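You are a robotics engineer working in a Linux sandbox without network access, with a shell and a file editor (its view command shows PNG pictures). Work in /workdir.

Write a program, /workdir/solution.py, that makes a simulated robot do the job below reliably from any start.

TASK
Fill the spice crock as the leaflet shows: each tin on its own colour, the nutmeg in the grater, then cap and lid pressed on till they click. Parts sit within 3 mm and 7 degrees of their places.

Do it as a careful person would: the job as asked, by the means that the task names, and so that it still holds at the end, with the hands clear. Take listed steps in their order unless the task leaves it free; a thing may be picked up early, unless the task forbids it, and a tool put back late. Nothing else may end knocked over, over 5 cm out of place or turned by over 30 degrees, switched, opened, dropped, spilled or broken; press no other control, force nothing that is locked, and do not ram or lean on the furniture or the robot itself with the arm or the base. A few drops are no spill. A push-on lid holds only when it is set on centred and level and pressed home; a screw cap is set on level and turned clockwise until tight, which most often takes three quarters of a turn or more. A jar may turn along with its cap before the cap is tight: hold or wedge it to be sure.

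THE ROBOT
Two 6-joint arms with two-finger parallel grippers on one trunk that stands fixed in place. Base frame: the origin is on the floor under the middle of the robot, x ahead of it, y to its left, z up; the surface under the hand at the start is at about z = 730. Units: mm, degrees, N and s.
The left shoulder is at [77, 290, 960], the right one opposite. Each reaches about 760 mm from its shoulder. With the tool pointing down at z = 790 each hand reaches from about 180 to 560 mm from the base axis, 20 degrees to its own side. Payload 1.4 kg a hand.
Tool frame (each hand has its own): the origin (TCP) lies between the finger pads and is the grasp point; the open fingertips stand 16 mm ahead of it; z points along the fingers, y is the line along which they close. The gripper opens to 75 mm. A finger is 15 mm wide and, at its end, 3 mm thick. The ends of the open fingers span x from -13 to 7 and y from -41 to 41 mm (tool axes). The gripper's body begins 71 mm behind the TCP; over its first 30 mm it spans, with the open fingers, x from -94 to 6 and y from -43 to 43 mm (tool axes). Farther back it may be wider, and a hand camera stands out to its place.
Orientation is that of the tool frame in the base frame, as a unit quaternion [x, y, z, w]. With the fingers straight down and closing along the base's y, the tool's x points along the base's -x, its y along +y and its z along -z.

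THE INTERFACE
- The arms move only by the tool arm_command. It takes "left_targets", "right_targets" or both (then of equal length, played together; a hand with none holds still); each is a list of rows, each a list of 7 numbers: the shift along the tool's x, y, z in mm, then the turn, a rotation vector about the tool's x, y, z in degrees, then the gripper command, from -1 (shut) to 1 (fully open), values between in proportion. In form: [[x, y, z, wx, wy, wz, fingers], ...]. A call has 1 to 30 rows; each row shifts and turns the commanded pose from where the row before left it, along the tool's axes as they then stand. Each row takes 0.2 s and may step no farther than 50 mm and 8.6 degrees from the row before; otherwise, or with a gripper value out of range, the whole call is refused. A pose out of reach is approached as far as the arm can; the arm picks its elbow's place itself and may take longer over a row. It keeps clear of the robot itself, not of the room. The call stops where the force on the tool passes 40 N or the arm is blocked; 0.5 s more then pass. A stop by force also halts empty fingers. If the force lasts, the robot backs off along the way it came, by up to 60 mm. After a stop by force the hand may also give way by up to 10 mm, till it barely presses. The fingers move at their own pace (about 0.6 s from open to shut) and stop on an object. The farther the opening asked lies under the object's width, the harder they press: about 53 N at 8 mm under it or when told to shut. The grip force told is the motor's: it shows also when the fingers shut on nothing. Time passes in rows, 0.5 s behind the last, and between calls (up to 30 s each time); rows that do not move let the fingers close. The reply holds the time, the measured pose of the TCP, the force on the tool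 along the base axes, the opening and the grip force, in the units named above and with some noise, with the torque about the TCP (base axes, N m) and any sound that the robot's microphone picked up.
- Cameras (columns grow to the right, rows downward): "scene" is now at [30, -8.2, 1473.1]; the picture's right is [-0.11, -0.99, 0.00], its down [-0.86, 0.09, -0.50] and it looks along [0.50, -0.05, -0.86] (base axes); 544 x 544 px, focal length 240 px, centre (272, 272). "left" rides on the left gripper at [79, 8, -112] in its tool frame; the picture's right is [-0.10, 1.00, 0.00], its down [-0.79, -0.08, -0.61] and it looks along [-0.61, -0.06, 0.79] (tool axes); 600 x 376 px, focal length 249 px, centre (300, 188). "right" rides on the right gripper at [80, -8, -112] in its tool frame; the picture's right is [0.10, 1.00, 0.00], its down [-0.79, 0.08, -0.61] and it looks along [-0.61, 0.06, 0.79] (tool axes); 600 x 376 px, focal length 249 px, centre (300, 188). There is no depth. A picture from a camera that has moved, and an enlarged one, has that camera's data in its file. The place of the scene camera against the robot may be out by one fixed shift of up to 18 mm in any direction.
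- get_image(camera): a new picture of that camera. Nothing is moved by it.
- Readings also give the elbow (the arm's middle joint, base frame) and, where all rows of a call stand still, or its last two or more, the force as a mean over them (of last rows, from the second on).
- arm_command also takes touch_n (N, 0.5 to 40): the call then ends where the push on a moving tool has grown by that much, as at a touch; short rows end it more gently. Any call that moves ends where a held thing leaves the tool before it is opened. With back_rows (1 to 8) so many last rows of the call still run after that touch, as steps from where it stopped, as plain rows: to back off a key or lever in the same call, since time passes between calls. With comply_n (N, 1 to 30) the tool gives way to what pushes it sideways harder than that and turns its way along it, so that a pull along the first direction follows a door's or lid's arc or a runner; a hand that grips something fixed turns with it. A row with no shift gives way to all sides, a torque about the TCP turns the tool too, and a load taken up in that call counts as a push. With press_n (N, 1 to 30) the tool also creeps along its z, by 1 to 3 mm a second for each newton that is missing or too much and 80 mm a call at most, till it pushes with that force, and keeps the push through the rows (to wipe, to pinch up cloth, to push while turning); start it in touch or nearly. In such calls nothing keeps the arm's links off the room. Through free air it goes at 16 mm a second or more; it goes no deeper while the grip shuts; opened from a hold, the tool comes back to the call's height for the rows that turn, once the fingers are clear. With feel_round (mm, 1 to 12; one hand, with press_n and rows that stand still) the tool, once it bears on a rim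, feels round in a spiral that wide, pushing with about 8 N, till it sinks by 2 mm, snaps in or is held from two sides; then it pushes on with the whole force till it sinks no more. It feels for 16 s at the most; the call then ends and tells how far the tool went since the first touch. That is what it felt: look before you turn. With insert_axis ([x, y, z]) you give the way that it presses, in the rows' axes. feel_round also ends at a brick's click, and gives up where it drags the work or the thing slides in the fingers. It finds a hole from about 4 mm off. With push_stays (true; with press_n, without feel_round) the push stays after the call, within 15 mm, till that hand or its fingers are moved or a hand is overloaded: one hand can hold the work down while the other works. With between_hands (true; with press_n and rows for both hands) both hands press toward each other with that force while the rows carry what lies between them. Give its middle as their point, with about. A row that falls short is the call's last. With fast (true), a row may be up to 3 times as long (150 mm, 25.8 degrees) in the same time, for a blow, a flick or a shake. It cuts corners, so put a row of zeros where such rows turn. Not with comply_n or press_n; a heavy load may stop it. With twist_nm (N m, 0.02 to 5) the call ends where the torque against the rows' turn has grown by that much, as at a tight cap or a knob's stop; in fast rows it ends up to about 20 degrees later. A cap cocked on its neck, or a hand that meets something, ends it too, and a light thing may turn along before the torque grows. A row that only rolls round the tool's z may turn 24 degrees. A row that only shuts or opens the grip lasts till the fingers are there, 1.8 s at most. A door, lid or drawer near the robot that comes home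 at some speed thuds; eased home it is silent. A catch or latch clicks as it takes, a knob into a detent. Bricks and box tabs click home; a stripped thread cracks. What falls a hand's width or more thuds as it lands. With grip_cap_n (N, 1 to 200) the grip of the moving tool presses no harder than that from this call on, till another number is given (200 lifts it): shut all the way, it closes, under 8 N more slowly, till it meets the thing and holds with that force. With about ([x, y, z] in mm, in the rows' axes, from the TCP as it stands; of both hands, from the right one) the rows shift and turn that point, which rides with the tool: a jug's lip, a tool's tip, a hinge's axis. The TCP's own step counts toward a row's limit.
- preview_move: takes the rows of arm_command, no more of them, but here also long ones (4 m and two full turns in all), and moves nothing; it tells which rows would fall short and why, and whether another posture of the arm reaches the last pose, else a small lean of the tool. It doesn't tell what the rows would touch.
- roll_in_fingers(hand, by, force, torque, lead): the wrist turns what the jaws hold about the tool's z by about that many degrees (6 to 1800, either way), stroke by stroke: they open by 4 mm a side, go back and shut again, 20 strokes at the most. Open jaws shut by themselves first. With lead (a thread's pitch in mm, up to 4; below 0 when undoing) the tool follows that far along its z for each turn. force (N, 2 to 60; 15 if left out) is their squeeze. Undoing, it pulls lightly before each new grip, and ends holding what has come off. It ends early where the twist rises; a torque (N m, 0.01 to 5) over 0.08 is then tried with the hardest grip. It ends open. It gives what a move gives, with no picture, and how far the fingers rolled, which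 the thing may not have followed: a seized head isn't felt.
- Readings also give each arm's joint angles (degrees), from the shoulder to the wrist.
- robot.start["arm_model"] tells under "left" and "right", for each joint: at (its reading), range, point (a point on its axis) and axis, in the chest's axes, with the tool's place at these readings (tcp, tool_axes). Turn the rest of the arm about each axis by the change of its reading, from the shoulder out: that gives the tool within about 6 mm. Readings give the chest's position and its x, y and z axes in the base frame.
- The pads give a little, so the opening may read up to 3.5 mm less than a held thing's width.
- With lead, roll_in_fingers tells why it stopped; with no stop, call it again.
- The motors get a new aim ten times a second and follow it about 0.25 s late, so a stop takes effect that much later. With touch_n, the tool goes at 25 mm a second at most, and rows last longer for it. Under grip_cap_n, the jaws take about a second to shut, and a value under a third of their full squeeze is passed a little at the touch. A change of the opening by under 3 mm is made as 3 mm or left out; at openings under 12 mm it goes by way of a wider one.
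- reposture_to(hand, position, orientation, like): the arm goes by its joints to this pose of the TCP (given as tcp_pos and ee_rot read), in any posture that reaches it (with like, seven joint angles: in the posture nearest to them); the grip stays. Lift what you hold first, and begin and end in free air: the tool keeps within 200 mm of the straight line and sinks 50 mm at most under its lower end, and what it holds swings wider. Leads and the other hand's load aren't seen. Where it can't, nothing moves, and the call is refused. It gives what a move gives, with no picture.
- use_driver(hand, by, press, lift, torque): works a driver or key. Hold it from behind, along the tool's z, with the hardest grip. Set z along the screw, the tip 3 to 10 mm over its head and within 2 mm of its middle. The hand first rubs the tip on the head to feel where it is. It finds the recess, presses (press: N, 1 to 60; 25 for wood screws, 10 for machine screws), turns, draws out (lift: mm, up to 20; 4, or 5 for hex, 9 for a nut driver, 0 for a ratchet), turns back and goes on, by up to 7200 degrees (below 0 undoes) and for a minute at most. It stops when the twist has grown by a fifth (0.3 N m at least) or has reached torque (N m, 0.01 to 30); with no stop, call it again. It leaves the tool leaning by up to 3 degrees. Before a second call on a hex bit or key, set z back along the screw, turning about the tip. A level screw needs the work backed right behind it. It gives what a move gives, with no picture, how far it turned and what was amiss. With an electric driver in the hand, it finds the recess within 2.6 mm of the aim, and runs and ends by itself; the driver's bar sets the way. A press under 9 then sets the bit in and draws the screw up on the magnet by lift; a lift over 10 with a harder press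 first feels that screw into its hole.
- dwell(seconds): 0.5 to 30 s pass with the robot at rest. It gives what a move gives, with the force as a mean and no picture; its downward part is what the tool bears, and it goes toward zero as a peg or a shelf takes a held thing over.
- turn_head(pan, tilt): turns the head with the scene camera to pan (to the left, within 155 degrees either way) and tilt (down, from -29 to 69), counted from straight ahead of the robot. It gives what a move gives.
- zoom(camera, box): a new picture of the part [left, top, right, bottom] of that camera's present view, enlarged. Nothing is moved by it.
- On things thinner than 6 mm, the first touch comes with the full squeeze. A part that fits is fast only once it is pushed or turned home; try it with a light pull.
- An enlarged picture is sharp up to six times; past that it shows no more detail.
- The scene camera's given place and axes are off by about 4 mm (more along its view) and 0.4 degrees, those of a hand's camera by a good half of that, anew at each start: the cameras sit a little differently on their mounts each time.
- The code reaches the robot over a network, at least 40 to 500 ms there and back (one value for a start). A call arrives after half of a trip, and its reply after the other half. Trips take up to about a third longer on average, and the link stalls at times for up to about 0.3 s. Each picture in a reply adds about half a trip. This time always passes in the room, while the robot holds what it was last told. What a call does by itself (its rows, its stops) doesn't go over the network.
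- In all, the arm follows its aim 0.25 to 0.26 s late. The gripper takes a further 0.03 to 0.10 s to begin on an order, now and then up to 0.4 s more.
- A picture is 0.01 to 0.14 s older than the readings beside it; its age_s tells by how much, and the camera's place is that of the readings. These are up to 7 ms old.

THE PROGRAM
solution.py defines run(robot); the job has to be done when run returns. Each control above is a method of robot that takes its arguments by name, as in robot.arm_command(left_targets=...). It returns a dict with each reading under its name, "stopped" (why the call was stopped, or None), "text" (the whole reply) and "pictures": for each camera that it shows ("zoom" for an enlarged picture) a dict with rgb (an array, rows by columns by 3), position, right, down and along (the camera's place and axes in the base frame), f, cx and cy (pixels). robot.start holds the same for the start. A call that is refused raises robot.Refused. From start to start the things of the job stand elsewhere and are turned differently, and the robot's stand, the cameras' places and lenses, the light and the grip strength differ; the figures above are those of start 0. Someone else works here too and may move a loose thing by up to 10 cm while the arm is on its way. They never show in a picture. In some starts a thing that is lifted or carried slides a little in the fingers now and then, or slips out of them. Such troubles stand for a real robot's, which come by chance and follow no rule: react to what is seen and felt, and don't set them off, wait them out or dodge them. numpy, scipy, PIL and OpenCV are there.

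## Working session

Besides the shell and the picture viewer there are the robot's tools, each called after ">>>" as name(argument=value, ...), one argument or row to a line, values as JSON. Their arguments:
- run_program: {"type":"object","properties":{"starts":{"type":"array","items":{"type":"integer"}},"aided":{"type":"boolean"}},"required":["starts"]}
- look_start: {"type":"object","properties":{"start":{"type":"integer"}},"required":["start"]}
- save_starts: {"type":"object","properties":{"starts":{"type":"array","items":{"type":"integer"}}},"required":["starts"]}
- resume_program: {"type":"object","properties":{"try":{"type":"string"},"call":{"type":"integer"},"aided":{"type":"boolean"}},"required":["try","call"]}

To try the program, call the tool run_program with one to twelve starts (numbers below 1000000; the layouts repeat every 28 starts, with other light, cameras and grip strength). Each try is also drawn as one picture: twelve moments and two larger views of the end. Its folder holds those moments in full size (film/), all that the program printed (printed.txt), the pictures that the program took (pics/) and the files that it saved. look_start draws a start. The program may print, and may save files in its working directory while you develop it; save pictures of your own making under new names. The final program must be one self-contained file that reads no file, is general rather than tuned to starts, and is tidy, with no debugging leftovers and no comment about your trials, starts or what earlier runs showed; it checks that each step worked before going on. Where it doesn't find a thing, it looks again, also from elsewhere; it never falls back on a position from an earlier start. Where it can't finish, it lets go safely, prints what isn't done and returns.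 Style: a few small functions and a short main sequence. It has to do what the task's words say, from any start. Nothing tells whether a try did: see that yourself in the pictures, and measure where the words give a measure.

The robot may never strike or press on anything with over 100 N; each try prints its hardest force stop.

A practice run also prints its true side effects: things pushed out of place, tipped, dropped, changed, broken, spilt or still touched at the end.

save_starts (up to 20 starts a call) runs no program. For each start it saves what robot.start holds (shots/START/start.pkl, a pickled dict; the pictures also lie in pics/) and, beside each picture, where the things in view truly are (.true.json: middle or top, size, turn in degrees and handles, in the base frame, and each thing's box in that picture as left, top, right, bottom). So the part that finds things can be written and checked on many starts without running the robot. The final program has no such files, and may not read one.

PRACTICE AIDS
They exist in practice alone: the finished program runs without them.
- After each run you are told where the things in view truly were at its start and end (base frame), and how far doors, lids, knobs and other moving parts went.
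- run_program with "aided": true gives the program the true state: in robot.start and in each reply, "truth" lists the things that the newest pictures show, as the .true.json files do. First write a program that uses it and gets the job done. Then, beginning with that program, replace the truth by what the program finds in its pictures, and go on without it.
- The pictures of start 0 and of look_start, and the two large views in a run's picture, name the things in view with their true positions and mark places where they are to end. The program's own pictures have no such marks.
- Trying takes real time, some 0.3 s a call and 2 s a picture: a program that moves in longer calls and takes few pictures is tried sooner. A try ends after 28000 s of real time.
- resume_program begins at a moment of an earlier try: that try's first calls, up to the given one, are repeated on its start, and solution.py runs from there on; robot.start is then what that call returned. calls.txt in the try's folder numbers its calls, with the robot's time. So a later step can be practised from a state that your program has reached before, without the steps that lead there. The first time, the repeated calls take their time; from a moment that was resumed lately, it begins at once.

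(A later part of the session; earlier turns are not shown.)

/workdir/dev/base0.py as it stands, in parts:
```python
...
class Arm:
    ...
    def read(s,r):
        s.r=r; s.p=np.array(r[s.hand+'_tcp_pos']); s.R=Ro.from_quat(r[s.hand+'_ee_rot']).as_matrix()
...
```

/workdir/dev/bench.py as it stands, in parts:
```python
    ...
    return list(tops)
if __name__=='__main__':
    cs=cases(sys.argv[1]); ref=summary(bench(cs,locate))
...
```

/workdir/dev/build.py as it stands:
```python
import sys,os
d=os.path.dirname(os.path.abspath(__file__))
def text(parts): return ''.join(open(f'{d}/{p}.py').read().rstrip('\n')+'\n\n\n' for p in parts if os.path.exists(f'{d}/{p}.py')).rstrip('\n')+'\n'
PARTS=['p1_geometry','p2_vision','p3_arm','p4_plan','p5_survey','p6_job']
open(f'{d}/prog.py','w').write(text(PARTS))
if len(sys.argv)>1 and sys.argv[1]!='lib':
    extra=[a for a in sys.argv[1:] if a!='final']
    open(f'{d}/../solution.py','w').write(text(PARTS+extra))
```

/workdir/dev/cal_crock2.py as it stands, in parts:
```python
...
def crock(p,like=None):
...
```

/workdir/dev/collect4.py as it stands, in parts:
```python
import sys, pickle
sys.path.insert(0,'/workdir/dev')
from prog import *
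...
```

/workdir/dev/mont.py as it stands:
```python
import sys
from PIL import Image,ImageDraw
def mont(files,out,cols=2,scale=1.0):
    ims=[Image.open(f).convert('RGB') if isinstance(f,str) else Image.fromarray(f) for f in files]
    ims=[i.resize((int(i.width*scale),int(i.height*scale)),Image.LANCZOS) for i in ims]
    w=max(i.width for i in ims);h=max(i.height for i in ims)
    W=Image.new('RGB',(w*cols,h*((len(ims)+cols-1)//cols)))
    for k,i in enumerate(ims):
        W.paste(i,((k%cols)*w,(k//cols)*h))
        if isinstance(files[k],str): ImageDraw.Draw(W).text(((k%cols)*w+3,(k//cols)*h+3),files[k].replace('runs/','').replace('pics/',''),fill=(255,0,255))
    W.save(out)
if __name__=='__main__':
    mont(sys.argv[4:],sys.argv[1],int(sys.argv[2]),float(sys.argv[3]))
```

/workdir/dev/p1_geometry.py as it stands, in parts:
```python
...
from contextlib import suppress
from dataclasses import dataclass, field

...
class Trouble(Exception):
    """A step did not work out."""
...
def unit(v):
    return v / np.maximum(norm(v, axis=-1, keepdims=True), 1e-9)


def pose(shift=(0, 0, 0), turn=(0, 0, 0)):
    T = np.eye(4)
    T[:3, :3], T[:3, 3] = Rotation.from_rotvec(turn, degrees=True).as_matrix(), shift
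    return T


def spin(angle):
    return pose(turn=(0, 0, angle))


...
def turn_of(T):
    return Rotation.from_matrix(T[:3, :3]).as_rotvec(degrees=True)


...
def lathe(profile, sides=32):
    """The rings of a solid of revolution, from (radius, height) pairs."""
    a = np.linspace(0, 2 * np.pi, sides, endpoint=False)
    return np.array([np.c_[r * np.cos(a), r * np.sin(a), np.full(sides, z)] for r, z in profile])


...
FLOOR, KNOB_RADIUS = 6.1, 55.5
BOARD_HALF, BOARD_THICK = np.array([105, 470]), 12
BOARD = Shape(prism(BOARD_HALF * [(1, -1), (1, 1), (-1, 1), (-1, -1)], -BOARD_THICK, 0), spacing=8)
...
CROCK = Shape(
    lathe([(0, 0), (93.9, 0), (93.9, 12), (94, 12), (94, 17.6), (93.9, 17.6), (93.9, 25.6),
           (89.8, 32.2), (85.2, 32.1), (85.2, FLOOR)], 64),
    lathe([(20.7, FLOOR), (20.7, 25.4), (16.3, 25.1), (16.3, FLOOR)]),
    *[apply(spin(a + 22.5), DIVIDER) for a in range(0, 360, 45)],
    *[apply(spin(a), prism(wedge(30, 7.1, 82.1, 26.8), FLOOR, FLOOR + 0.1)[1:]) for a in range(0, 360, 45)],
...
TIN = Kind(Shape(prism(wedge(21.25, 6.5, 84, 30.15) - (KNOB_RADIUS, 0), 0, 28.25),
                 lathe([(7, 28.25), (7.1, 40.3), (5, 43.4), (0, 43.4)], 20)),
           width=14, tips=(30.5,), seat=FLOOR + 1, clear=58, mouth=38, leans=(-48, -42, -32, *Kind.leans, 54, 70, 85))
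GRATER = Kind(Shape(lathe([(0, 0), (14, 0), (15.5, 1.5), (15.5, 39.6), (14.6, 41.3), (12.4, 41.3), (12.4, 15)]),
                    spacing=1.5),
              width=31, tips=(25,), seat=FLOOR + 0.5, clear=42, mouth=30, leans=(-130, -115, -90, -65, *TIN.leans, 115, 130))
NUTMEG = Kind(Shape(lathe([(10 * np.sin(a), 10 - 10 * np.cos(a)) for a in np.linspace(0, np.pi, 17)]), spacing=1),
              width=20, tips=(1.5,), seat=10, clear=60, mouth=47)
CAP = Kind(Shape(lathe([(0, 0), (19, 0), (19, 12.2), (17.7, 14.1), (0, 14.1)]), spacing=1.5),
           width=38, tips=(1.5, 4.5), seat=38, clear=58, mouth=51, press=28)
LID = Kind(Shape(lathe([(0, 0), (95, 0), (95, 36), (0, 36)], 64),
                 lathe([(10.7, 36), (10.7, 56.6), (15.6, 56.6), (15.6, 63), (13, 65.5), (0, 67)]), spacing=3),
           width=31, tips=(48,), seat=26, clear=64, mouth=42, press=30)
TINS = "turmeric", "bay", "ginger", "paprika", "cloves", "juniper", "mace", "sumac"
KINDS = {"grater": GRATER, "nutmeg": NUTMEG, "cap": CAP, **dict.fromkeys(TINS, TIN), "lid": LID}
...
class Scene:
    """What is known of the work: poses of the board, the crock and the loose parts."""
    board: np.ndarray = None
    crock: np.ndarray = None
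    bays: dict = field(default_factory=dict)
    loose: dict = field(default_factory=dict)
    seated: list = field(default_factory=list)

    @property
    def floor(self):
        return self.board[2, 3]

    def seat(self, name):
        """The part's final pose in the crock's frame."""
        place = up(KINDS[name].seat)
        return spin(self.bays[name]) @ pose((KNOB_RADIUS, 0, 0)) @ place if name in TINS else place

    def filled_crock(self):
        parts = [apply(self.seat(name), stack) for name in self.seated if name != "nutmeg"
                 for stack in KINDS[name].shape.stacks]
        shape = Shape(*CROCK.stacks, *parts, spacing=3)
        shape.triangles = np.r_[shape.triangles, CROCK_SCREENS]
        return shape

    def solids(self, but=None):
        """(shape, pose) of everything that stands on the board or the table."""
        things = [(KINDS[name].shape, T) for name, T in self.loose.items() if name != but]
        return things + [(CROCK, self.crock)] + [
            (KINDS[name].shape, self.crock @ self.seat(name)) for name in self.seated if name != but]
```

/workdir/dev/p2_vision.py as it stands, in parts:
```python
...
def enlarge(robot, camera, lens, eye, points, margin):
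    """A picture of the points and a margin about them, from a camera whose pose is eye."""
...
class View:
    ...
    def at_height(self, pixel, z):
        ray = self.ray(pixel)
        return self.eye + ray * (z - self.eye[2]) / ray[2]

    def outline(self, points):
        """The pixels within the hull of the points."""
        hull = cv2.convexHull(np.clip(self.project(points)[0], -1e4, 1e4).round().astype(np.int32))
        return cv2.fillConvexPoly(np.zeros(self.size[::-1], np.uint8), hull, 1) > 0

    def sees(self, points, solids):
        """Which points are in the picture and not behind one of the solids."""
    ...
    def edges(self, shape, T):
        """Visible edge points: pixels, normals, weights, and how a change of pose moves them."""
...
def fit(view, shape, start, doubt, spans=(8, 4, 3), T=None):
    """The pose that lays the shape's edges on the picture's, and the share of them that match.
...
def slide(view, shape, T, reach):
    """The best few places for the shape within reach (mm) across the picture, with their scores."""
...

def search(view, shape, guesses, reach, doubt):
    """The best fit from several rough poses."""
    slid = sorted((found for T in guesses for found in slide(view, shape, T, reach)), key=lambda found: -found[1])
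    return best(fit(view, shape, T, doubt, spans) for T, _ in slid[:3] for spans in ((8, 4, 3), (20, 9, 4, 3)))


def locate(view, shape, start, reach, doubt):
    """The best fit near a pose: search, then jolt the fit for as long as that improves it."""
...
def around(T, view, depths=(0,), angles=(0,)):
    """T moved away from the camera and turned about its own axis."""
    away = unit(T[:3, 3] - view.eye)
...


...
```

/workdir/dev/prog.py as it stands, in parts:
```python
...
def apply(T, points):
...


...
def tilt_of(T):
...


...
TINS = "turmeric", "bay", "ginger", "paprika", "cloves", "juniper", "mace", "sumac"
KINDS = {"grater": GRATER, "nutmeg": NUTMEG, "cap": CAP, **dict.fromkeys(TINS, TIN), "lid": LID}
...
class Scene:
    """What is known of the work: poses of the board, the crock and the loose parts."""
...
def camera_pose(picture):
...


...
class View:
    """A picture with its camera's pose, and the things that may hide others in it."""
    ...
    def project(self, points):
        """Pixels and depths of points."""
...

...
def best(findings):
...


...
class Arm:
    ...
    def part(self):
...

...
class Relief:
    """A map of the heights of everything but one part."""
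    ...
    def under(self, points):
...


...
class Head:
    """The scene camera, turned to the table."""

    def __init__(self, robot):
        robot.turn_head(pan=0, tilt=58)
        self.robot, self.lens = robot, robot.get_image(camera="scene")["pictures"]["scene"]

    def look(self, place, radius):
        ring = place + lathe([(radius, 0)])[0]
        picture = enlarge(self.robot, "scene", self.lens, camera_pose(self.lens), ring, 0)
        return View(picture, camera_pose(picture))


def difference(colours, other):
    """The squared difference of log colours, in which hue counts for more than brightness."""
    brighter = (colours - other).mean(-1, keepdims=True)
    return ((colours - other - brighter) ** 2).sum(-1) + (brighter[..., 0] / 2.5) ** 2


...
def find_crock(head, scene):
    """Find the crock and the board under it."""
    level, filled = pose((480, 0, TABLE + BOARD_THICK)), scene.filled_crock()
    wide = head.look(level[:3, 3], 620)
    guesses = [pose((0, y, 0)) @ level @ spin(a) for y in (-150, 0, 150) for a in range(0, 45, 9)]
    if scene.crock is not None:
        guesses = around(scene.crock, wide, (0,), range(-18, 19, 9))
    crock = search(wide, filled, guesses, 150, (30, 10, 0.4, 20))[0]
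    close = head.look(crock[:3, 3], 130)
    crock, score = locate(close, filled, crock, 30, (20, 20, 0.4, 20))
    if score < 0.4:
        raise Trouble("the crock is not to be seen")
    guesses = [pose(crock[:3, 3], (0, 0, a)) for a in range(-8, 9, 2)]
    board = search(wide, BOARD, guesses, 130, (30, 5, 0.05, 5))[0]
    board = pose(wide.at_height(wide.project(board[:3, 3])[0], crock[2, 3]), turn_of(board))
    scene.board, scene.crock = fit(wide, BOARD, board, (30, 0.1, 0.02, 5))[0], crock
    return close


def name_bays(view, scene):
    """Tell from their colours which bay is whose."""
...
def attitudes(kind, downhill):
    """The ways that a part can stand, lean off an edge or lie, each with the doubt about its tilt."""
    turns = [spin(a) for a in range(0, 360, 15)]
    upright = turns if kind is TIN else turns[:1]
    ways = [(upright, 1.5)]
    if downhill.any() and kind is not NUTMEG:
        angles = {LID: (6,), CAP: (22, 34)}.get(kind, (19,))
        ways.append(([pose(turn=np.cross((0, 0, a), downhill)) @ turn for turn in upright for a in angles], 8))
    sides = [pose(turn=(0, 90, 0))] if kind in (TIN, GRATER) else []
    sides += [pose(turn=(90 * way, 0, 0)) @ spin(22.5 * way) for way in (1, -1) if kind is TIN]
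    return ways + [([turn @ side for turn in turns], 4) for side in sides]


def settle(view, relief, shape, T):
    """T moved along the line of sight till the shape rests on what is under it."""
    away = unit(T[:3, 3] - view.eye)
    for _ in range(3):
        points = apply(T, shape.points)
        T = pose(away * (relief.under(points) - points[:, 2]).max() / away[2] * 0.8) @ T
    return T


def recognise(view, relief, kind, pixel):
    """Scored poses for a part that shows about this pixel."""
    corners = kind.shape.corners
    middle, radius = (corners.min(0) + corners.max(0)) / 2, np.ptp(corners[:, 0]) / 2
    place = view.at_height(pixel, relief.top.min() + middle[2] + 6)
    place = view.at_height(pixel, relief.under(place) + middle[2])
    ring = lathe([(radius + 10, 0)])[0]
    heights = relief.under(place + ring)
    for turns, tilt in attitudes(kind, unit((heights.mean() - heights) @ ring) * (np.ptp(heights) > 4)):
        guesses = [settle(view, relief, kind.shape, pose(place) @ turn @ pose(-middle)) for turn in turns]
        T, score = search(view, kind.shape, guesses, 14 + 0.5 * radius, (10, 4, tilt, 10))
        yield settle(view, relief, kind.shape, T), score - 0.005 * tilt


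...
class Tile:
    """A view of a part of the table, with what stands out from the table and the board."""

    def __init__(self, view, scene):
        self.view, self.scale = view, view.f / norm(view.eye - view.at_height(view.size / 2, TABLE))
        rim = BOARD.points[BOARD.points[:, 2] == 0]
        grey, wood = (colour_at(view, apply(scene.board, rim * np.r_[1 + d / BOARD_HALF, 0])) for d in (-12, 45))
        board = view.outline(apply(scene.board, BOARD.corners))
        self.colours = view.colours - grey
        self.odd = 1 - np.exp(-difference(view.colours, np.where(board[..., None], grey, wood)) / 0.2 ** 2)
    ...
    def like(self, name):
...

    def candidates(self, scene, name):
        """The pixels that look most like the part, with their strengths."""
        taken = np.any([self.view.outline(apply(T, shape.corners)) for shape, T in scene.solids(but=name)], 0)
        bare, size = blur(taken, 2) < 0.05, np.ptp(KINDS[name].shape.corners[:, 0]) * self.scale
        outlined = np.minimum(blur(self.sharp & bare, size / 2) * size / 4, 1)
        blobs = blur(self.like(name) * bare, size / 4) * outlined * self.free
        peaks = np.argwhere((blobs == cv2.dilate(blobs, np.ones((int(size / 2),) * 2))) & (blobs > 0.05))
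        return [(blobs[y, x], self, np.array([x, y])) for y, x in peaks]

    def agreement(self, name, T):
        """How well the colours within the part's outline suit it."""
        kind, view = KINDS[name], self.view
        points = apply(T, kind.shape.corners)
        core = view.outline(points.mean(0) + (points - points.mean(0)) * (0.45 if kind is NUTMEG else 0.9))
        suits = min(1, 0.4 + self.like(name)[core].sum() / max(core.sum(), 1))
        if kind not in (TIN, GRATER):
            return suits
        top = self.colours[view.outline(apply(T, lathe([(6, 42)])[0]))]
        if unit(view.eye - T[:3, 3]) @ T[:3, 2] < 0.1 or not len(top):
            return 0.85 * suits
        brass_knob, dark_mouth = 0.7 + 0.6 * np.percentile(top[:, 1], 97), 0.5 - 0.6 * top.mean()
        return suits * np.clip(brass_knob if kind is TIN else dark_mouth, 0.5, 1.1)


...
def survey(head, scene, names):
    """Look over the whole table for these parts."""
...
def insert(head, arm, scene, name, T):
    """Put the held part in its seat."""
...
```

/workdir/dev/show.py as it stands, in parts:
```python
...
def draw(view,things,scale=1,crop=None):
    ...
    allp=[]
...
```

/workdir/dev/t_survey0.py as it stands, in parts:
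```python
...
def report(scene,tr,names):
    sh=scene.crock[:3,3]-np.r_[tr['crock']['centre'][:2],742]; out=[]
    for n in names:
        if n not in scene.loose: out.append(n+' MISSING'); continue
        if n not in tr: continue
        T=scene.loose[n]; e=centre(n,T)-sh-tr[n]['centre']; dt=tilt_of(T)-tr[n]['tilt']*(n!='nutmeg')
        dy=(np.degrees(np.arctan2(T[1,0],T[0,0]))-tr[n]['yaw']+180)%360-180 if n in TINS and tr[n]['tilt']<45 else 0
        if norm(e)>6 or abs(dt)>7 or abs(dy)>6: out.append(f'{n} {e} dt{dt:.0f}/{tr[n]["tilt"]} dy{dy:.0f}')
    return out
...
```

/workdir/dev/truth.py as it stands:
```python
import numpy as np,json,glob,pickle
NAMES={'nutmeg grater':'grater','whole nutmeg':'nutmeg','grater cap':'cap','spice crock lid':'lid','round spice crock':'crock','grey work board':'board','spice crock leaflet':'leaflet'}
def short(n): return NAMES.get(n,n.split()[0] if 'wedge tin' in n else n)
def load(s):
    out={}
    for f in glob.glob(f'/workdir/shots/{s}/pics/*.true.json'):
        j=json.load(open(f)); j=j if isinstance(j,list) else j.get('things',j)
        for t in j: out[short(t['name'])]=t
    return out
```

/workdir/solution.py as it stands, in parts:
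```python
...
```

```bash
cd /workdir
python3 -c "
import sys; sys.path.insert(0,'dev')
from truth import *
print(load(6)['grater'])"
cat > dev/t_survey.py <<'E'
import sys,pickle,time,glob; sys.path.insert(0,'/workdir/dev')
import prog
from prog import *
from show import *
import truth
np.set_printoptions(precision=1,suppress=True,linewidth=200)
class FakeHead:
    def __init__(s,pics): s.pics=list(pics)
    def look(s,*a):
        p=s.pics.pop(0); return View(p,camera_pose(p))
def cases():
    for f in sorted(glob.glob('/workdir/runs/*/head.pkl')):
        n=int(f.split('start')[1].split('/')[0]); yield f.split('/')[-2],n%28,(lambda f=f:pickle.load(open(f,'rb'))['pics'])
    for f in sorted(glob.glob('/workdir/runs/*/views.pkl')):
        if int(f.split('/')[-2][:3])<12: continue
        n=int(f.split('start')[1].split('/')[0]); yield f.split('/')[-2],n%28,(lambda f=f:[v['pic'] for v in pickle.load(open(f,'rb'))['views'][:5]])
def centre(name,T):
    c=KINDS[name].shape.corners; return apply(T,(c.min(0)+c.max(0))/2)
def true_place(scene,tr,n): return np.array(tr[n]['centre'])+scene.crock[:3,3]-np.r_[tr['crock']['centre'][:2],742]
def report(scene,tr,names):
    out=[]
    for n in names:
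        if n not in scene.loose: out.append(n+' MISSING'); continue
        if n not in tr: out.append(f'({n} {scene.loose[n][:2,3].round()})'); continue
        T=scene.loose[n]; e=centre(n,T)-true_place(scene,tr,n); dt=tilt_of(T)-tr[n]['tilt']*(n!='nutmeg')
        dy=(np.degrees(np.arctan2(T[1,0],T[0,0]))-tr[n]['yaw']+180)%360-180 if n in TINS and tr[n]['tilt']<45 else 0
        if norm(e)>9 or abs(dt)>6 or abs(dy)>6: out.append(f'{n} {e} dt{dt:.0f}/{tr[n]["tilt"]} dy{dy:.0f}')
    return out
def one(case):
    name,layout,pics=next(c for c in cases() if c[0]==case)
    head=FakeHead(pics()); t=time.time(); sc=Scene(); scores={}
    v=find_crock(head,sc)
    if not sc.bays: name_bays(v,sc)
    survey(head,sc,list(KINDS))
    pickle.dump((sc.board,sc.crock,sc.bays,sc.loose),open(f'/tmp/scene_{name}.pkl','wb'))
    return f'{name} L{layout} {time.time()-t:.0f}s {"" if [(sc.bays[n]-sc.bays["bay"])%360 for n in TINS]==[45,0,315,270,225,180,135,90] else sc.bays} {report(sc,truth.load(layout),KINDS)}'
if __name__=='__main__':
    from multiprocessing import Pool
    names=[c[0] for c in cases() if len(sys.argv)<2 or any(a in c[0] for a in sys.argv[1:])]
    with Pool(2) as p:
        for r in p.imap(one,names): print(r,flush=True)
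E
OMP_NUM_THREADS=1 OPENBLAS_NUM_THREADS=1 python3 dev/t_survey.py
```

```text
{'name': 'nutmeg grater', 'centre': [356.0, 513.0, 746.0], 'size': [31.0, 31.0, 42.0], 'yaw': -175.0, 'tilt': 90, 'foot_top_z': [725.0, 766.0], 'box': [515, 58, 562, 86]}
017_start31 L3 16s  []
017_start32 L4 19s  ['cap [  -1.3 -295.     3.8] dt19/28 dy0']
017_start33 L5 17s  []
017_start34 L6 15s  []
017_start35 L7 15s  []
017_start36 L8 17s  ['(ginger [ 521. -454.])']
017_start37 L9 16s  ['(nutmeg [563. 357.])']
017_start38 L10 14s  []
017_start39 L11 17s  []
017_start40 L12 17s  []
017_start41 L13 16s  []
017_start43 L15 20s  ['nutmeg [-239.3 -463.8  -12.1] dt0/0 dy0', 'cloves [202.1 -10.4  15.8] dt-90/90 dy0']
012_start0 L0 15s  []
012_start1 L1 17s  ['(nutmeg [632. 397.])']
012_start14 L14 18s  []
012_start2 L2 14s  ['grater [-4.4 -2.8  1.1] dt7/0 dy0', 'nutmeg [19.2  0.4  0. ] dt0/0 dy0']
013_start0 L0 15s  []
013_start1 L1 18s  ['(nutmeg [631. 397.])']
013_start14 L14 18s  []
013_start2 L2 14s  ['grater [-4.4 -2.8  1.1] dt7/0 dy0', 'nutmeg [19.2  0.4  0. ] dt0/0 dy0']
```

```bash
cd /workdir; cat > dev/t_dbg.py <<'E'
import sys; sys.path.insert(0,'/workdir/dev')
from t_survey import *
def dbg(case,n):
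    name,layout,pics=next(c for c in cases() if case in c[0]); pics=pics(); tr=truth.load(layout)
    board,crock,bays,loose=pickle.load(open(f'/tmp/scene_{name}.pkl','rb'))
    sc=Scene(board,crock,bays,{k:T for k,T in loose.items() if list(COLOURS).index(k)<list(COLOURS).index(n)},[])
    views=[View(p,camera_pose(p)) for p in pics[2:5]]
    P=true_place(sc,tr,n)
    v=min(views,key=lambda v:norm(v.project(P)[0]-272)); u=v.project(P)[0]
    tiles=[Tile(w,sc) for w in views]; tile=tiles[views.index(v)]
    c=sorted([c for w in tiles for c in w.candidates(sc,n)],key=lambda x:-x[0]); al=tile.like(n)
    rel=Relief(Scene(sc.board,sc.crock,sc.bays,{},[]),n,1)
    mine=[k for k,x in enumerate(c) if x[1] is tile and norm(x[2]-u)<35]
    f=list(recognise(v,rel,KINDS[n],c[mine[0]][2] if mine else u))
    print(name,n,'rank',mine,[round(float(x[0]),2) for x in c[:6]],[(round(tilt_of(T)),round(float(s),2),round(float(tile.agreement(n,T)),2)) for T,s in f],'true tilt',tr[n]['tilt'])
    T=best([(T,s*tile.agreement(n,T)) for T,s in f])[0]
    return [(np.dstack([al,tile.sharp,tile.free*.5])*255).astype(np.uint8)[::2,::2].copy(),draw(v,[(KINDS[n].shape,T)],3,136)]
if __name__=='__main__':
    ims=[]
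    for a in sys.argv[1:]: ims+=dbg(*a.split(':'))
    mont(ims,'/tmp/m.png',4,1)
E
python3 dev/t_dbg.py 017_start32:cap 017_start43:nutmeg 017_start43:cloves 013_start2:nutmeg 013_start2:grater 017_start33:grater
```

```text
017_start32 cap rank [6] [0.49, 0.48, 0.44, 0.41, 0.38, 0.37] [(1, 0.35, 0.73), (28, 0.47, 0.76)] true tilt 28
017_start43 nutmeg rank [15] [0.68, 0.67, 0.67, 0.62, 0.58, 0.57] [(0, 0.85, 1.0)] true tilt 0
017_start43 cloves rank [3, 5] [0.48, 0.44, 0.43, 0.37, 0.34, 0.33] [(1, 0.24, 0.34), (26, 0.32, 0.45), (92, 0.28, 0.49), (89, 0.5, 0.61), (90, 0.46, 0.59)] true tilt 90
013_start2 nutmeg rank [0] [0.76, 0.43, 0.4, 0.39, 0.24, 0.24] [(0, 0.47, 0.64)] true tilt 0
013_start2 grater rank [2] [0.91, 0.88, 0.75, 0.73, 0.6, 0.6] [(2, 0.54, 1.09), (7, 0.56, 1.09), (93, 0.37, 1.1)] true tilt 0
017_start33 grater rank [1] [0.86, 0.86, 0.85, 0.76, 0.73, 0.64] [(1, 0.21, 0.5), (86, 0.55, 0.85)] true tilt 90
```

View /tmp/m.png

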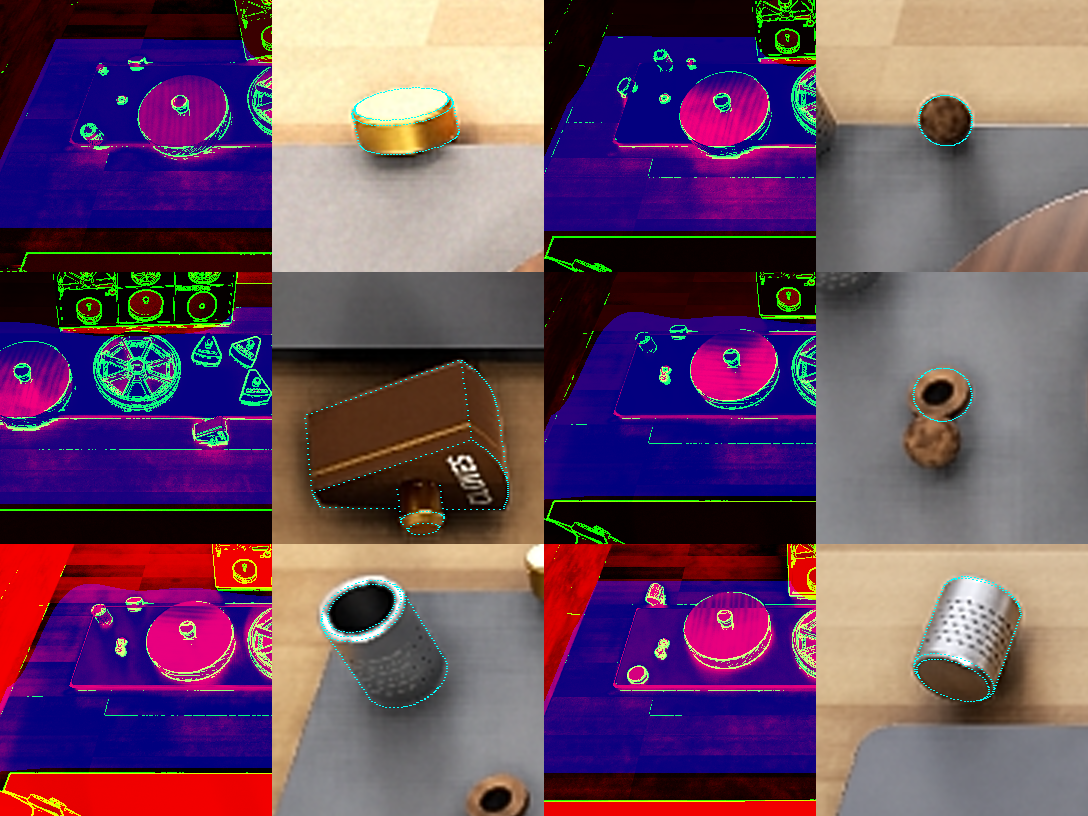

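```bash
cd /workdir; python3 dev/mont.py /tmp/m.png 2 1.2 runs/013_start1/fits/v005.jpg runs/013_start1/fits/v007.jpg runs/013_start14/fits/v007.jpg runs/013_start2/fits/v007.jpg
```

```text
(no output)
```

View /tmp/m.png

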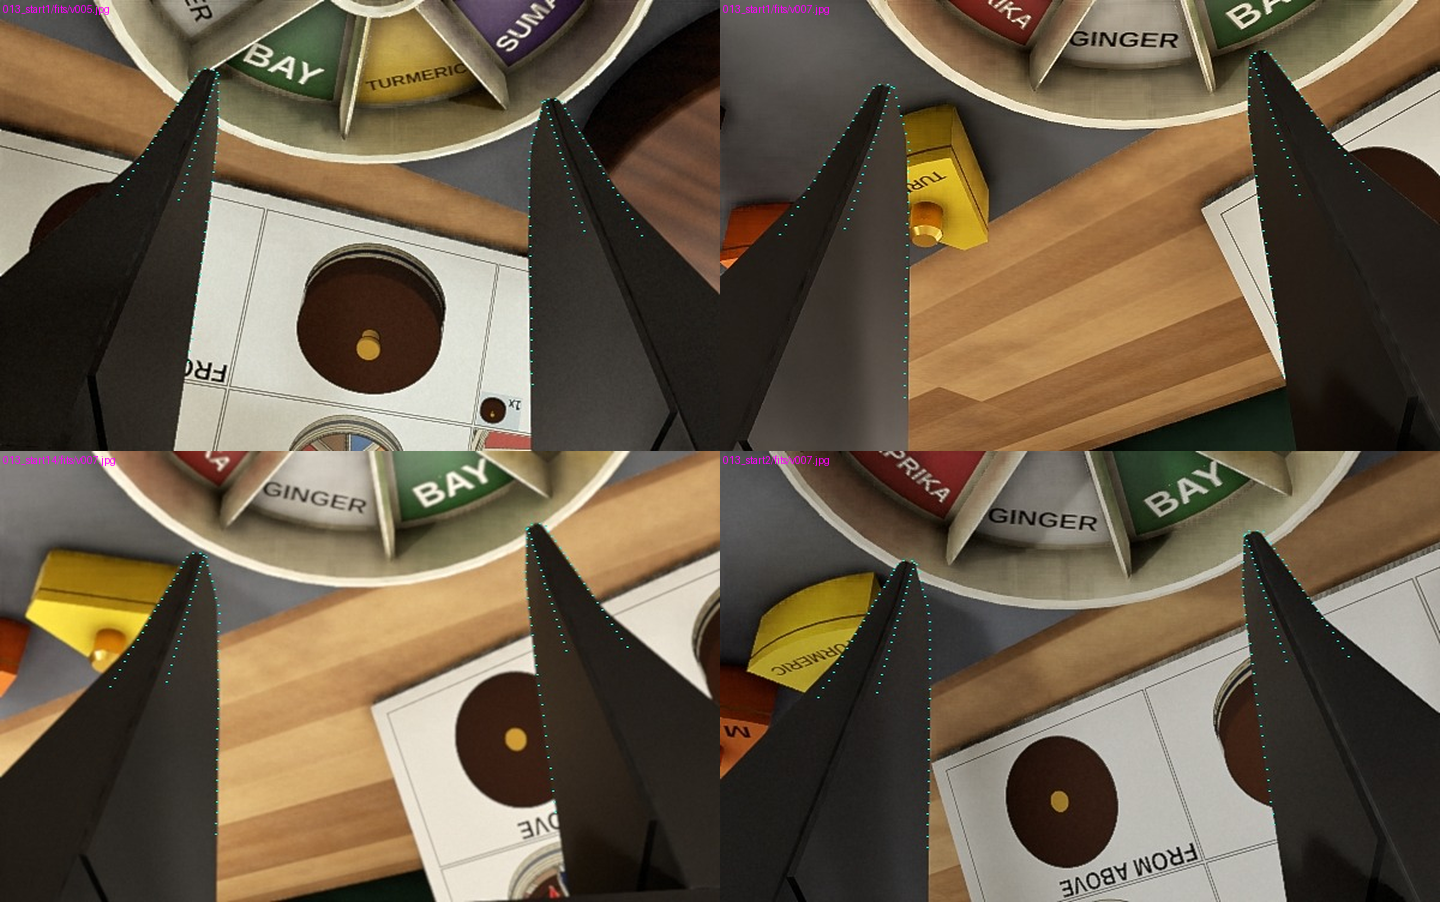

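```bash
cd /workdir; python3 - <<'E'
import re
p='dev/p2_vision.py'; s=open(p).read()
s=s.replace('''def search(view, shape, guesses, reach, doubt):
    """The best fit from several rough poses."""
    slid = sorted((found for T in guesses for found in slide(view, shape, T, reach)), key=lambda found: -found[1])
    return best(fit(view, shape, T, doubt, spans) for T, _ in slid[:3] for spans in ((8, 4, 3), (20, 9, 4, 3)))
''','''def fits(view, shape, guesses, reach, doubt):
    """Several scored fits from rough poses."""
    slid = sorted((found for T in guesses for found in slide(view, shape, T, reach)), key=lambda found: -found[1])
    return [fit(view, shape, T, doubt, spans) for T, _ in slid[:3] for spans in ((8, 4, 3), (20, 9, 4, 3))]


def search(view, shape, guesses, reach, doubt):
    return best(fits(view, shape, guesses, reach, doubt))
''')
open(p,'w').write(s)
p='dev/p1_geometry.py'; s=open(p).read()
s=s.replace('''    seated: list = field(default_factory=list)
''','''    seated: list = field(default_factory=list)
    mistaken: list = field(default_factory=list)  # (name, pose) of sightings that a closer look did not bear out
''')
open(p,'w').write(s)
E
cat > dev/p5_survey.py <<'E'
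# ---------------------------------------------------------------- finding things with the head camera

TABLE = 730
COLOURS = {  # log red, green and blue, against the board's grey
    "lid": (0.11, -0.1, -0.25), "turmeric": (0.69, 0.68, -0.26), "bay": (-0.56, 0.22, -0.37),
    "paprika": (0.48, -0.61, -0.59), "juniper": (-0.86, -0.24, 0.5), "sumac": (-0.12, -0.51, 0.38),
    "mace": (0.67, 0.22, -0.46), "ginger": (0.6, 0.7, 0.76), "cloves": (0, -0.26, -0.48),
    "cap": (0.7, 0.65, -0.05), "grater": (0, 0, 0), "nutmeg": (0.02, -0.24, -0.56)}
SHINY = {"cap": 2.0, "grater": 5.0}  # how many times more their colour varies


class Head:
    """The scene camera, turned to the table."""

    def __init__(self, robot):
        robot.turn_head(pan=0, tilt=58)
        self.robot, self.lens = robot, robot.get_image(camera="scene")["pictures"]["scene"]

    def look(self, place, radius):
        ring = place + lathe([(radius, 0)])[0]
        picture = enlarge(self.robot, "scene", self.lens, camera_pose(self.lens), ring, 0)
        return View(picture, camera_pose(picture))


def difference(colours, other):
    """The squared difference of log colours, in which hue counts for more than brightness."""
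    brighter = (colours - other).mean(-1, keepdims=True)
    return ((colours - other - brighter) ** 2).sum(-1) + (brighter[..., 0] / 2.5) ** 2


def colour_at(view, points):
    pixels = view.project(points)[0].astype(int)
    x, y = np.clip(pixels, 0, view.size - 1).T
    return np.median(view.colours[y, x], 0)


def bay_colours(view, crock, height):
    """Whose colour shows in each bay at this height: the angle of the bay for each name."""
    angles, patch = np.arange(0, 360, 45), np.mgrid[64:76:2, -14:15:2, height:height + 1].reshape(3, -1).T
    seen = np.array([colour_at(view, apply(crock @ spin(a), patch)) for a in angles])
    known = np.array([COLOURS[name] for name in TINS])
    misfit = difference(0.8 * (known - known.mean(0))[:, None], seen - seen.mean(0))
    return dict(zip(TINS, angles[linear_sum_assignment(misfit)[1]].tolist()))


def find_board(head, scene):
    """Find the empty crock, the colours of its bays and the board under it."""
    level = pose((480, 0, TABLE + BOARD_THICK))
    wide = head.look(level[:3, 3], 620)
    guesses = [pose((0, y, 0)) @ level @ spin(a) for y in (-150, 0, 150) for a in range(0, 45, 9)]
    crock = search(wide, CROCK, guesses, 150, (30, 10, 0.4, 20))[0]
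    close = head.look(crock[:3, 3], 130)
    crock, score = locate(close, CROCK, crock, 30, (20, 20, 0.4, 20))
    if score < 0.45:
        raise Trouble("the crock is not to be seen")
    guesses = [pose(crock[:3, 3], (0, 0, a)) for a in range(-8, 9, 2)]
    board = search(wide, BOARD, guesses, 130, (30, 5, 0.05, 5))[0]
    board = pose(wide.at_height(wide.project(board[:3, 3])[0], crock[2, 3]), turn_of(board))
    scene.board, scene.crock = fit(wide, BOARD, board, (30, 0.1, 0.02, 5))[0], crock
    scene.bays = bay_colours(close, crock, FLOOR)


def find_crock(head, scene):
    """See where on the board the crock stands now."""
    filled, crock = scene.filled_crock(), scene.crock
    for radius, reach in ((240, 110), (130, 10)):
        view = head.look(crock[:3, 3], radius)
        crock = search(view, filled, around(crock, view, (0,), (0, -8, 8)), reach, (20, 4, 0.1, 8))[0]
        crock = pose(view.at_height(view.project(crock[:3, 3])[0], scene.floor) - crock[:3, 3]) @ crock
        crock, score = fit(view, filled, crock, (5, 0.1, 0.1, 5))
    if score < 0.3:
        raise Trouble("the crock is not to be seen")
    scene.crock = crock
    return view


def attitudes(kind, downhill):
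    """The ways that a part can stand, lean off an edge or lie, each with the doubt about its tilt."""
    turns = [spin(a) for a in range(0, 360, 15)]
    upright = turns if kind is TIN else turns[:1]
    ways = [(upright, 1.5)]
    if downhill.any() and kind is not NUTMEG:
        angles = {LID: (6, 16), CAP: (22, 34)}.get(kind, (19, 35))
        ways.append(([pose(turn=np.cross((0, 0, a), downhill)) @ turn for turn in upright for a in angles], 8))
    sides = [pose(turn=(0, 90, 0))] if kind in (TIN, GRATER) else []
    sides += [pose(turn=(90 * way, 0, 0)) @ spin(22.5 * way) for way in (1, -1) if kind is TIN]
    return ways + [([turn @ side for turn in turns], 4) for side in sides]


def settle(view, relief, shape, T):
    """T moved along the line of sight till the shape rests on what is under it."""
    away = unit(T[:3, 3] - view.eye)
    for _ in range(3):
        points = apply(T, shape.points)
        T = pose(away * (relief.under(points) - points[:, 2]).max() / away[2] * 0.8) @ T
    return T


def recognise(view, relief, kind, pixel):
    """Scored poses for a part that shows about this pixel."""
    corners = kind.shape.corners
    middle, radius = (corners.min(0) + corners.max(0)) / 2, np.ptp(corners[:, 0]) / 2
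    place = view.at_height(pixel, relief.top.min() + middle[2] + 6)
    place = view.at_height(pixel, relief.under(place) + middle[2])
    ring = lathe([(radius + 10, 0)])[0]
    heights = relief.under(place + ring)
    for turns, tilt in attitudes(kind, unit((heights.mean() - heights) @ ring) * (np.ptp(heights) > 4)):
        guesses = [settle(view, relief, kind.shape, pose(place) @ turn @ pose(-middle)) for turn in turns]
        for T, score in fits(view, kind.shape, guesses, 14 + 0.5 * radius, (10, 4, tilt, 10)):
            yield settle(view, relief, kind.shape, T), score - 0.005 * tilt


def mouth_first(view, T):
    """The grater's pose, turned end for end if the end that shows is not as dark or bright as it should be."""
    toward = unit(view.eye - T[:3, 3]) @ T[:3, 2]
    height = GRATER.shape.corners[:, 2].max()
    end, side = (colour_at(view, apply(T, lathe(rings).reshape(-1, 3))).mean() for rings in (
        [(r, height * (toward > 0)) for r in (3, 6, 9)], [(13.8, height * (toward > 0))]))
    wrong = abs(toward) > 0.15 and tilt_of(T) > 45 and (end < side - 0.9) != (toward > 0)
    return T @ pose((0, 0, height), (180, 0, 0)) if wrong else T


def blur(image, width):
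    return cv2.GaussianBlur(image.astype(np.float32), (0, 0), width)


class Tile:
    """A view of a part of the table, with what stands out from the table and the board."""

    def __init__(self, view, scene):
        self.view, self.scale = view, view.f / norm(view.eye - view.at_height(view.size / 2, TABLE))
        rim = BOARD.points[BOARD.points[:, 2] == 0]
        rim = rim[view.sees(apply(scene.board, rim), [(CROCK, scene.crock)])]
        grey, wood = (colour_at(view, apply(scene.board, rim * np.r_[1 + d / BOARD_HALF, 0])) for d in (-12, 45))
        board = view.outline(apply(scene.board, BOARD.corners))
        self.colours = view.colours - grey
        self.odd = 1 - np.exp(-difference(view.colours, np.where(board[..., None], grey, wood)) / 0.2 ** 2)
        self.free = view.outline(apply(scene.board, [(x, y, 0) for x in (-290, 190) for y in (-600, 600)]))
        self.free &= blur((self.odd > 0.7) & ~board, 50 * self.scale) < 0.4
        seams = np.zeros(view.size[::-1], np.uint8)
        seams[tuple(view.edges(BOARD, scene.board)[0].round().astype(int).T[::-1])] = 1
        self.sharp = (norm(view.slopes, axis=(0, 3)) > 0.12) & (cv2.dilate(seams, np.ones((7, 9))) == 0)
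        self.bare = np.ones_like(board)

    def leave_out(self, shape, T):
        """Look no more where this thing shows."""
        self.bare &= blur(self.view.outline(apply(T, shape.corners)), 2) < 0.05

    def like(self, name):
        return self.odd * np.exp(-difference(self.colours, COLOURS[name]) / (0.3 * SHINY.get(name, 1)) ** 2)

    def candidates(self, name):
        """The pixels that look most like the part, with their strengths."""
        size = np.ptp(KINDS[name].shape.corners[:, 0]) * self.scale
        outlined = np.minimum(blur(self.sharp & self.bare, size / 2) * size / 4, 1)
        blobs = blur(self.like(name) * self.bare, size / 4) * outlined * self.free
        peaks = np.argwhere((blobs == cv2.dilate(blobs, np.ones((int(size / 2),) * 2))) & (blobs > 0.05))
        return [(blobs[y, x], self, np.array([x, y])) for y, x in peaks]

    def agreement(self, name, T):
        """How well the colours within the part's outline suit it."""
        kind, view = KINDS[name], self.view
        points = apply(T, kind.shape.corners)
        core = view.outline(points.mean(0) + (points - points.mean(0)) * (0.45 if kind is NUTMEG else 0.9))
        if not core.any():
            return 0
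        suits = min(1, 0.4 + self.like(name)[core].mean()) * self.bare[view.outline(points)].mean()
        if kind is NUTMEG:
            return suits * np.clip(1.6 + 0.6 * np.percentile(self.colours[core], 20), 0.3, 1)
        if kind not in (TIN, GRATER):
            return suits
        top = self.colours[view.outline(apply(T, lathe([(6, 42)])[0]))]
        if unit(view.eye - T[:3, 3]) @ T[:3, 2] < 0.1 or not len(top):
            return 0.85 * suits
        brass_knob, dark_mouth = 0.7 + 0.6 * np.percentile(top[:, 1], 97), 0.5 - 0.6 * top.mean()
        return suits * np.clip(brass_knob if kind is TIN else dark_mouth, 0.5, 1.1)


def likeness(A, B, distance, angle):
    """1 for poses that are the same, falling off to 0 as their places and axes part."""
    return np.exp(-(norm((A - B)[..., :3, 3], axis=-1) / distance) ** 2
                  - (norm((A - B)[..., :3, 2], axis=-1) / np.radians(angle)) ** 2)


def find(tiles, scene, name):
    """The likeliest pose of a loose part, and its score."""
    relief = Relief(replace(scene, loose={}), but=name, margin=1)
    spots = sorted((spot for tile in tiles for spot in tile.candidates(name)), key=lambda spot: -spot[0])
    findings = [(None, 0.0)]
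    for strength, tile, pixel in spots[:8 if name in (*TINS, "lid") else 24]:
        if strength > 0.6 * spots[0][0] or best(findings)[1] < 0.5:
            for T, score in recognise(tile.view, relief, KINDS[name], pixel):
                trust = np.prod([1 - 0.5 * likeness(T, P, 25, 40) for other, P in scene.mistaken if other == name])
                findings.append((T, score * tile.agreement(name, T) * trust))
    return best(findings)


def survey(head, scene, names):
    """Look over the whole table for these parts; returns how sure each find is."""
    tiles = [Tile(head.look(apply(scene.board, (-40, y, 0)), 290), scene) for y in (-330, 0, 330)]
    scene.loose, sureness = {name: T for name, T in scene.loose.items() if name not in names}, {}
    for name in sorted(names, key=list(COLOURS).index):
        for tile in tiles:
            tile.bare[:] = True
            for solid in scene.solids(but=name):
                tile.leave_out(*solid)
        T, sureness[name] = find(tiles, scene, name)
        if sureness[name] < 0.3:
            T, sureness[name] = best([(T, sureness[name]), find([Tile(head.look(scene.crock[:3, 3], 170), scene)], scene, name)])
        if sureness[name] > 0.12:
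            scene.loose[name] = T
    return sureness
E
sed -i 's/from dataclasses import dataclass, field/from dataclasses import dataclass, field, replace/' dev/p1_geometry.py
python3 - <<'E'
p='/workdir/dev/t_survey.py'; s=open(p).read()
s=s.replace("p=s.pics.pop(0);","p=s.pics.pop(0) if s.pics else s.mid;").replace("s.pics=list(pics)","s.pics=list(pics[:5]); s.mid=pics[3]")
s=s.replace("""    v=find_crock(head,sc)
    if not sc.bays: name_bays(v,sc)
    survey(head,sc,list(KINDS))""","""    find_board(head,sc)
    sure=survey(head,sc,list(KINDS))""").replace("{report(sc,truth.load(layout),KINDS)}'","{report(sc,truth.load(layout),KINDS)} '+' '.join(f'{n[:3]}{v:.2f}' for n,v in sure.items() if v<.5)")
open(p,'w').write(s)
E
python3 dev/build.py lib; export OMP_NUM_THREADS=1 OPENBLAS_NUM_THREADS=1; python3 dev/t_survey.py 017 013
```

```text
017_start31 L3 37s  [] 
017_start32 L4 35s  ['cap [-322.4 -976.8   -7.8] dt-28/28 dy0'] gin0.48
017_start33 L5 38s  [] jun0.37 gra0.47
017_start34 L6 33s  [] gra0.43
017_start35 L7 25s  [] 
017_start36 L8 36s  ['(ginger [ 521. -454.])'] gra0.50
017_start37 L9 33s  ['(nutmeg [563. 357.])'] cap0.48
017_start38 L10 28s  [] 
017_start39 L11 33s  [] 
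017_start40 L12 37s  ['grater [ -214.8 -1085.2    -0.3] dt-0/90 dy0'] gra0.49
017_start41 L13 27s  [] 
017_start43 L15 40s  [] clo0.30
013_start0 L0 26s  [] 
013_start1 L1 34s  ['(nutmeg [631. 397.])'] 
013_start14 L14 34s  [] jun0.41
013_start2 L2 29s  ['grater [-4.4 -2.8  1.1] dt7/0 dy0'] jun0.43 cap0.44 nut0.32
```

```bash
cd /workdir; cat > dev/t_dbg.py <<'E'
import sys; sys.path.insert(0,'/workdir/dev')
from t_survey import *
def dbg(case,n):
    name,layout,pics=next(c for c in cases() if case in c[0]); pics=pics(); tr=truth.load(layout)
    board,crock,bays,loose=pickle.load(open(f'/tmp/scene_{name}.pkl','rb'))
    sc=Scene(board,crock,bays,{k:T for k,T in loose.items() if list(COLOURS).index(k)<list(COLOURS).index(n)},[])
    tiles=[Tile(View(p,camera_pose(p)),sc) for p in pics[2:5]]
    for t in tiles:
        for s in sc.solids(): t.leave_out(*s)
    T=loose[n]; tile=min(tiles,key=lambda t:norm(t.view.project(T[:3,3])[0]-272))
    im=draw(tile.view,[(KINDS[n].shape,T)]); im[~tile.free]//=2
    return [(np.dstack([tile.like(n),tile.sharp,tile.odd])*255).astype(np.uint8),im]
if __name__=='__main__':
    ims=[]
    for a in sys.argv[1:]: ims+=dbg(*a.split(':'))
    mont(ims,'/tmp/m.png',4,.8)
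E
python3 dev/t_dbg.py 017_start32:cap 017_start40:grater
```

```text
(no output)
```

View /tmp/m.png

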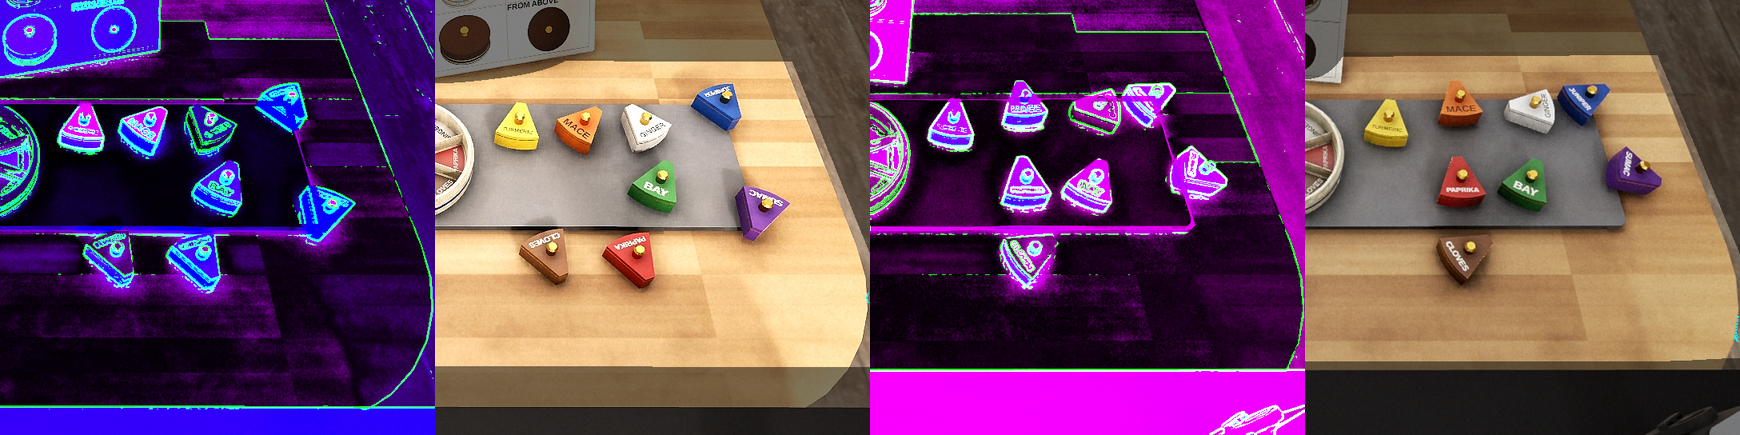

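```bash
cd /workdir; python3 - <<'E'
p='dev/p5_survey.py'; s=open(p).read()
s=s.replace('''        if not core.any():
            return 0
''','''        if not core.any() or abs(view.project(points)[0] / view.size - 0.5).max() > 0.5:
            return 0
''')
a=s.index('def find(tiles'); 
s=s[:a]+'''def find(tiles, scene, name, last=None):
    """The likeliest pose of a loose part, and its score."""
    def rated(tile, T, score):
        trust = np.prod([1 - 0.5 * likeness(T, P, 25, 40) for other, P in scene.mistaken if other == name])
        return T, score * tile.agreement(name, T) * trust

    kind, findings = KINDS[name], [(None, 0.0)]
    if last is not None:
        findings += [rated(tile, *fit(tile.view, kind.shape, last, (10, 4, 2, 10))) for tile in tiles]
    relief = Relief(replace(scene, loose={}), but=name, margin=1)
    spots = sorted((spot for tile in tiles for spot in tile.candidates(name)), key=lambda spot: -spot[0])
    for _, tile, pixel in spots[:8 if kind in (TIN, LID) else 24]:
        if best(findings)[1] < 0.55:
            findings += [rated(tile, *found) for found in recognise(tile.view, relief, kind, pixel)]
    return best(findings)


def survey(head, scene, names):
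    """Look over the table for these parts, and over the crock for those in doubt; returns their scores."""
    tiles = [Tile(head.look(apply(scene.board, (-40, y, 0)), 290), scene) for y in (-330, 0, 330)]
    last, scores = {name: scene.loose.pop(name, None) for name in names}, {}
    for name in sorted(names, key=list(COLOURS).index):
        for tile in tiles:
            tile.leave_out(scene.solids(but=name))
        found = find(tiles, scene, name, last[name])
        if found[1] < 0.3:
            found = best([found, find([Tile(head.look(scene.crock[:3, 3], 170), scene)], scene, name)])
        scores[name] = found[1]
        if found[1] > 0.12:
            scene.loose[name] = found[0]
    return scores
'''
s=s.replace('''    def leave_out(self, shape, T):
        """Look no more where this thing shows."""
        self.bare &= blur(self.view.outline(apply(T, shape.corners)), 2) < 0.05
''','''    def leave_out(self, solids):
        """Do not look where these things show."""
        self.bare = blur(np.any([self.view.outline(apply(T, shape.corners)) for shape, T in solids], 0), 2) < 0.05
''')
open(p,'w').write(s)
E
python3 dev/build.py lib; export OMP_NUM_THREADS=1 OPENBLAS_NUM_THREADS=1; python3 dev/t_survey.py 017 013
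```

```text
017_start31 L3 23s  [] 
017_start32 L4 34s  ['cap [  -1.3 -295.     3.8] dt19/28 dy0'] gin0.48 cap0.38
017_start33 L5 24s  [] jun0.37 gra0.47
017_start34 L6 25s  [] gra0.43
017_start35 L7 19s  [] 
017_start36 L8 31s  ['(ginger [ 521. -454.])'] gra0.50
017_start37 L9 22s  ['(nutmeg [563. 357.])'] cap0.48
017_start38 L10 17s  [] 
017_start39 L11 28s  [] clo0.46
017_start40 L12 31s  [] gra0.45
017_start41 L13 20s  [] 
017_start43 L15 23s  [] clo0.30
013_start0 L0 16s  [] 
013_start1 L1 14s  ['(nutmeg [631. 397.])'] 
013_start14 L14 19s  [] jun0.41
013_start2 L2 22s  ['grater [-4.4 -2.8  1.1] dt7/0 dy0'] jun0.43 cap0.44 nut0.32
```

```bash
cd /workdir; python3 dev/t_dbg.py 017_start32:cap 013_start2:nutmeg
```

```text
Traceback (most recent call last):
  File "/workdir/dev/t_dbg.py", line 15, in <module>
    for a in sys.argv[1:]: ims+=dbg(*a.split(':'))
                                ~~~^^^^^^^^^^^^^^^
  File "/workdir/dev/t_dbg.py", line 9, in dbg
    for s in sc.solids(): t.leave_out(*s)
                          ~~~~~~~~~~~^^^^
TypeError: Tile.leave_out() takes 2 positional arguments but 3 were given
```

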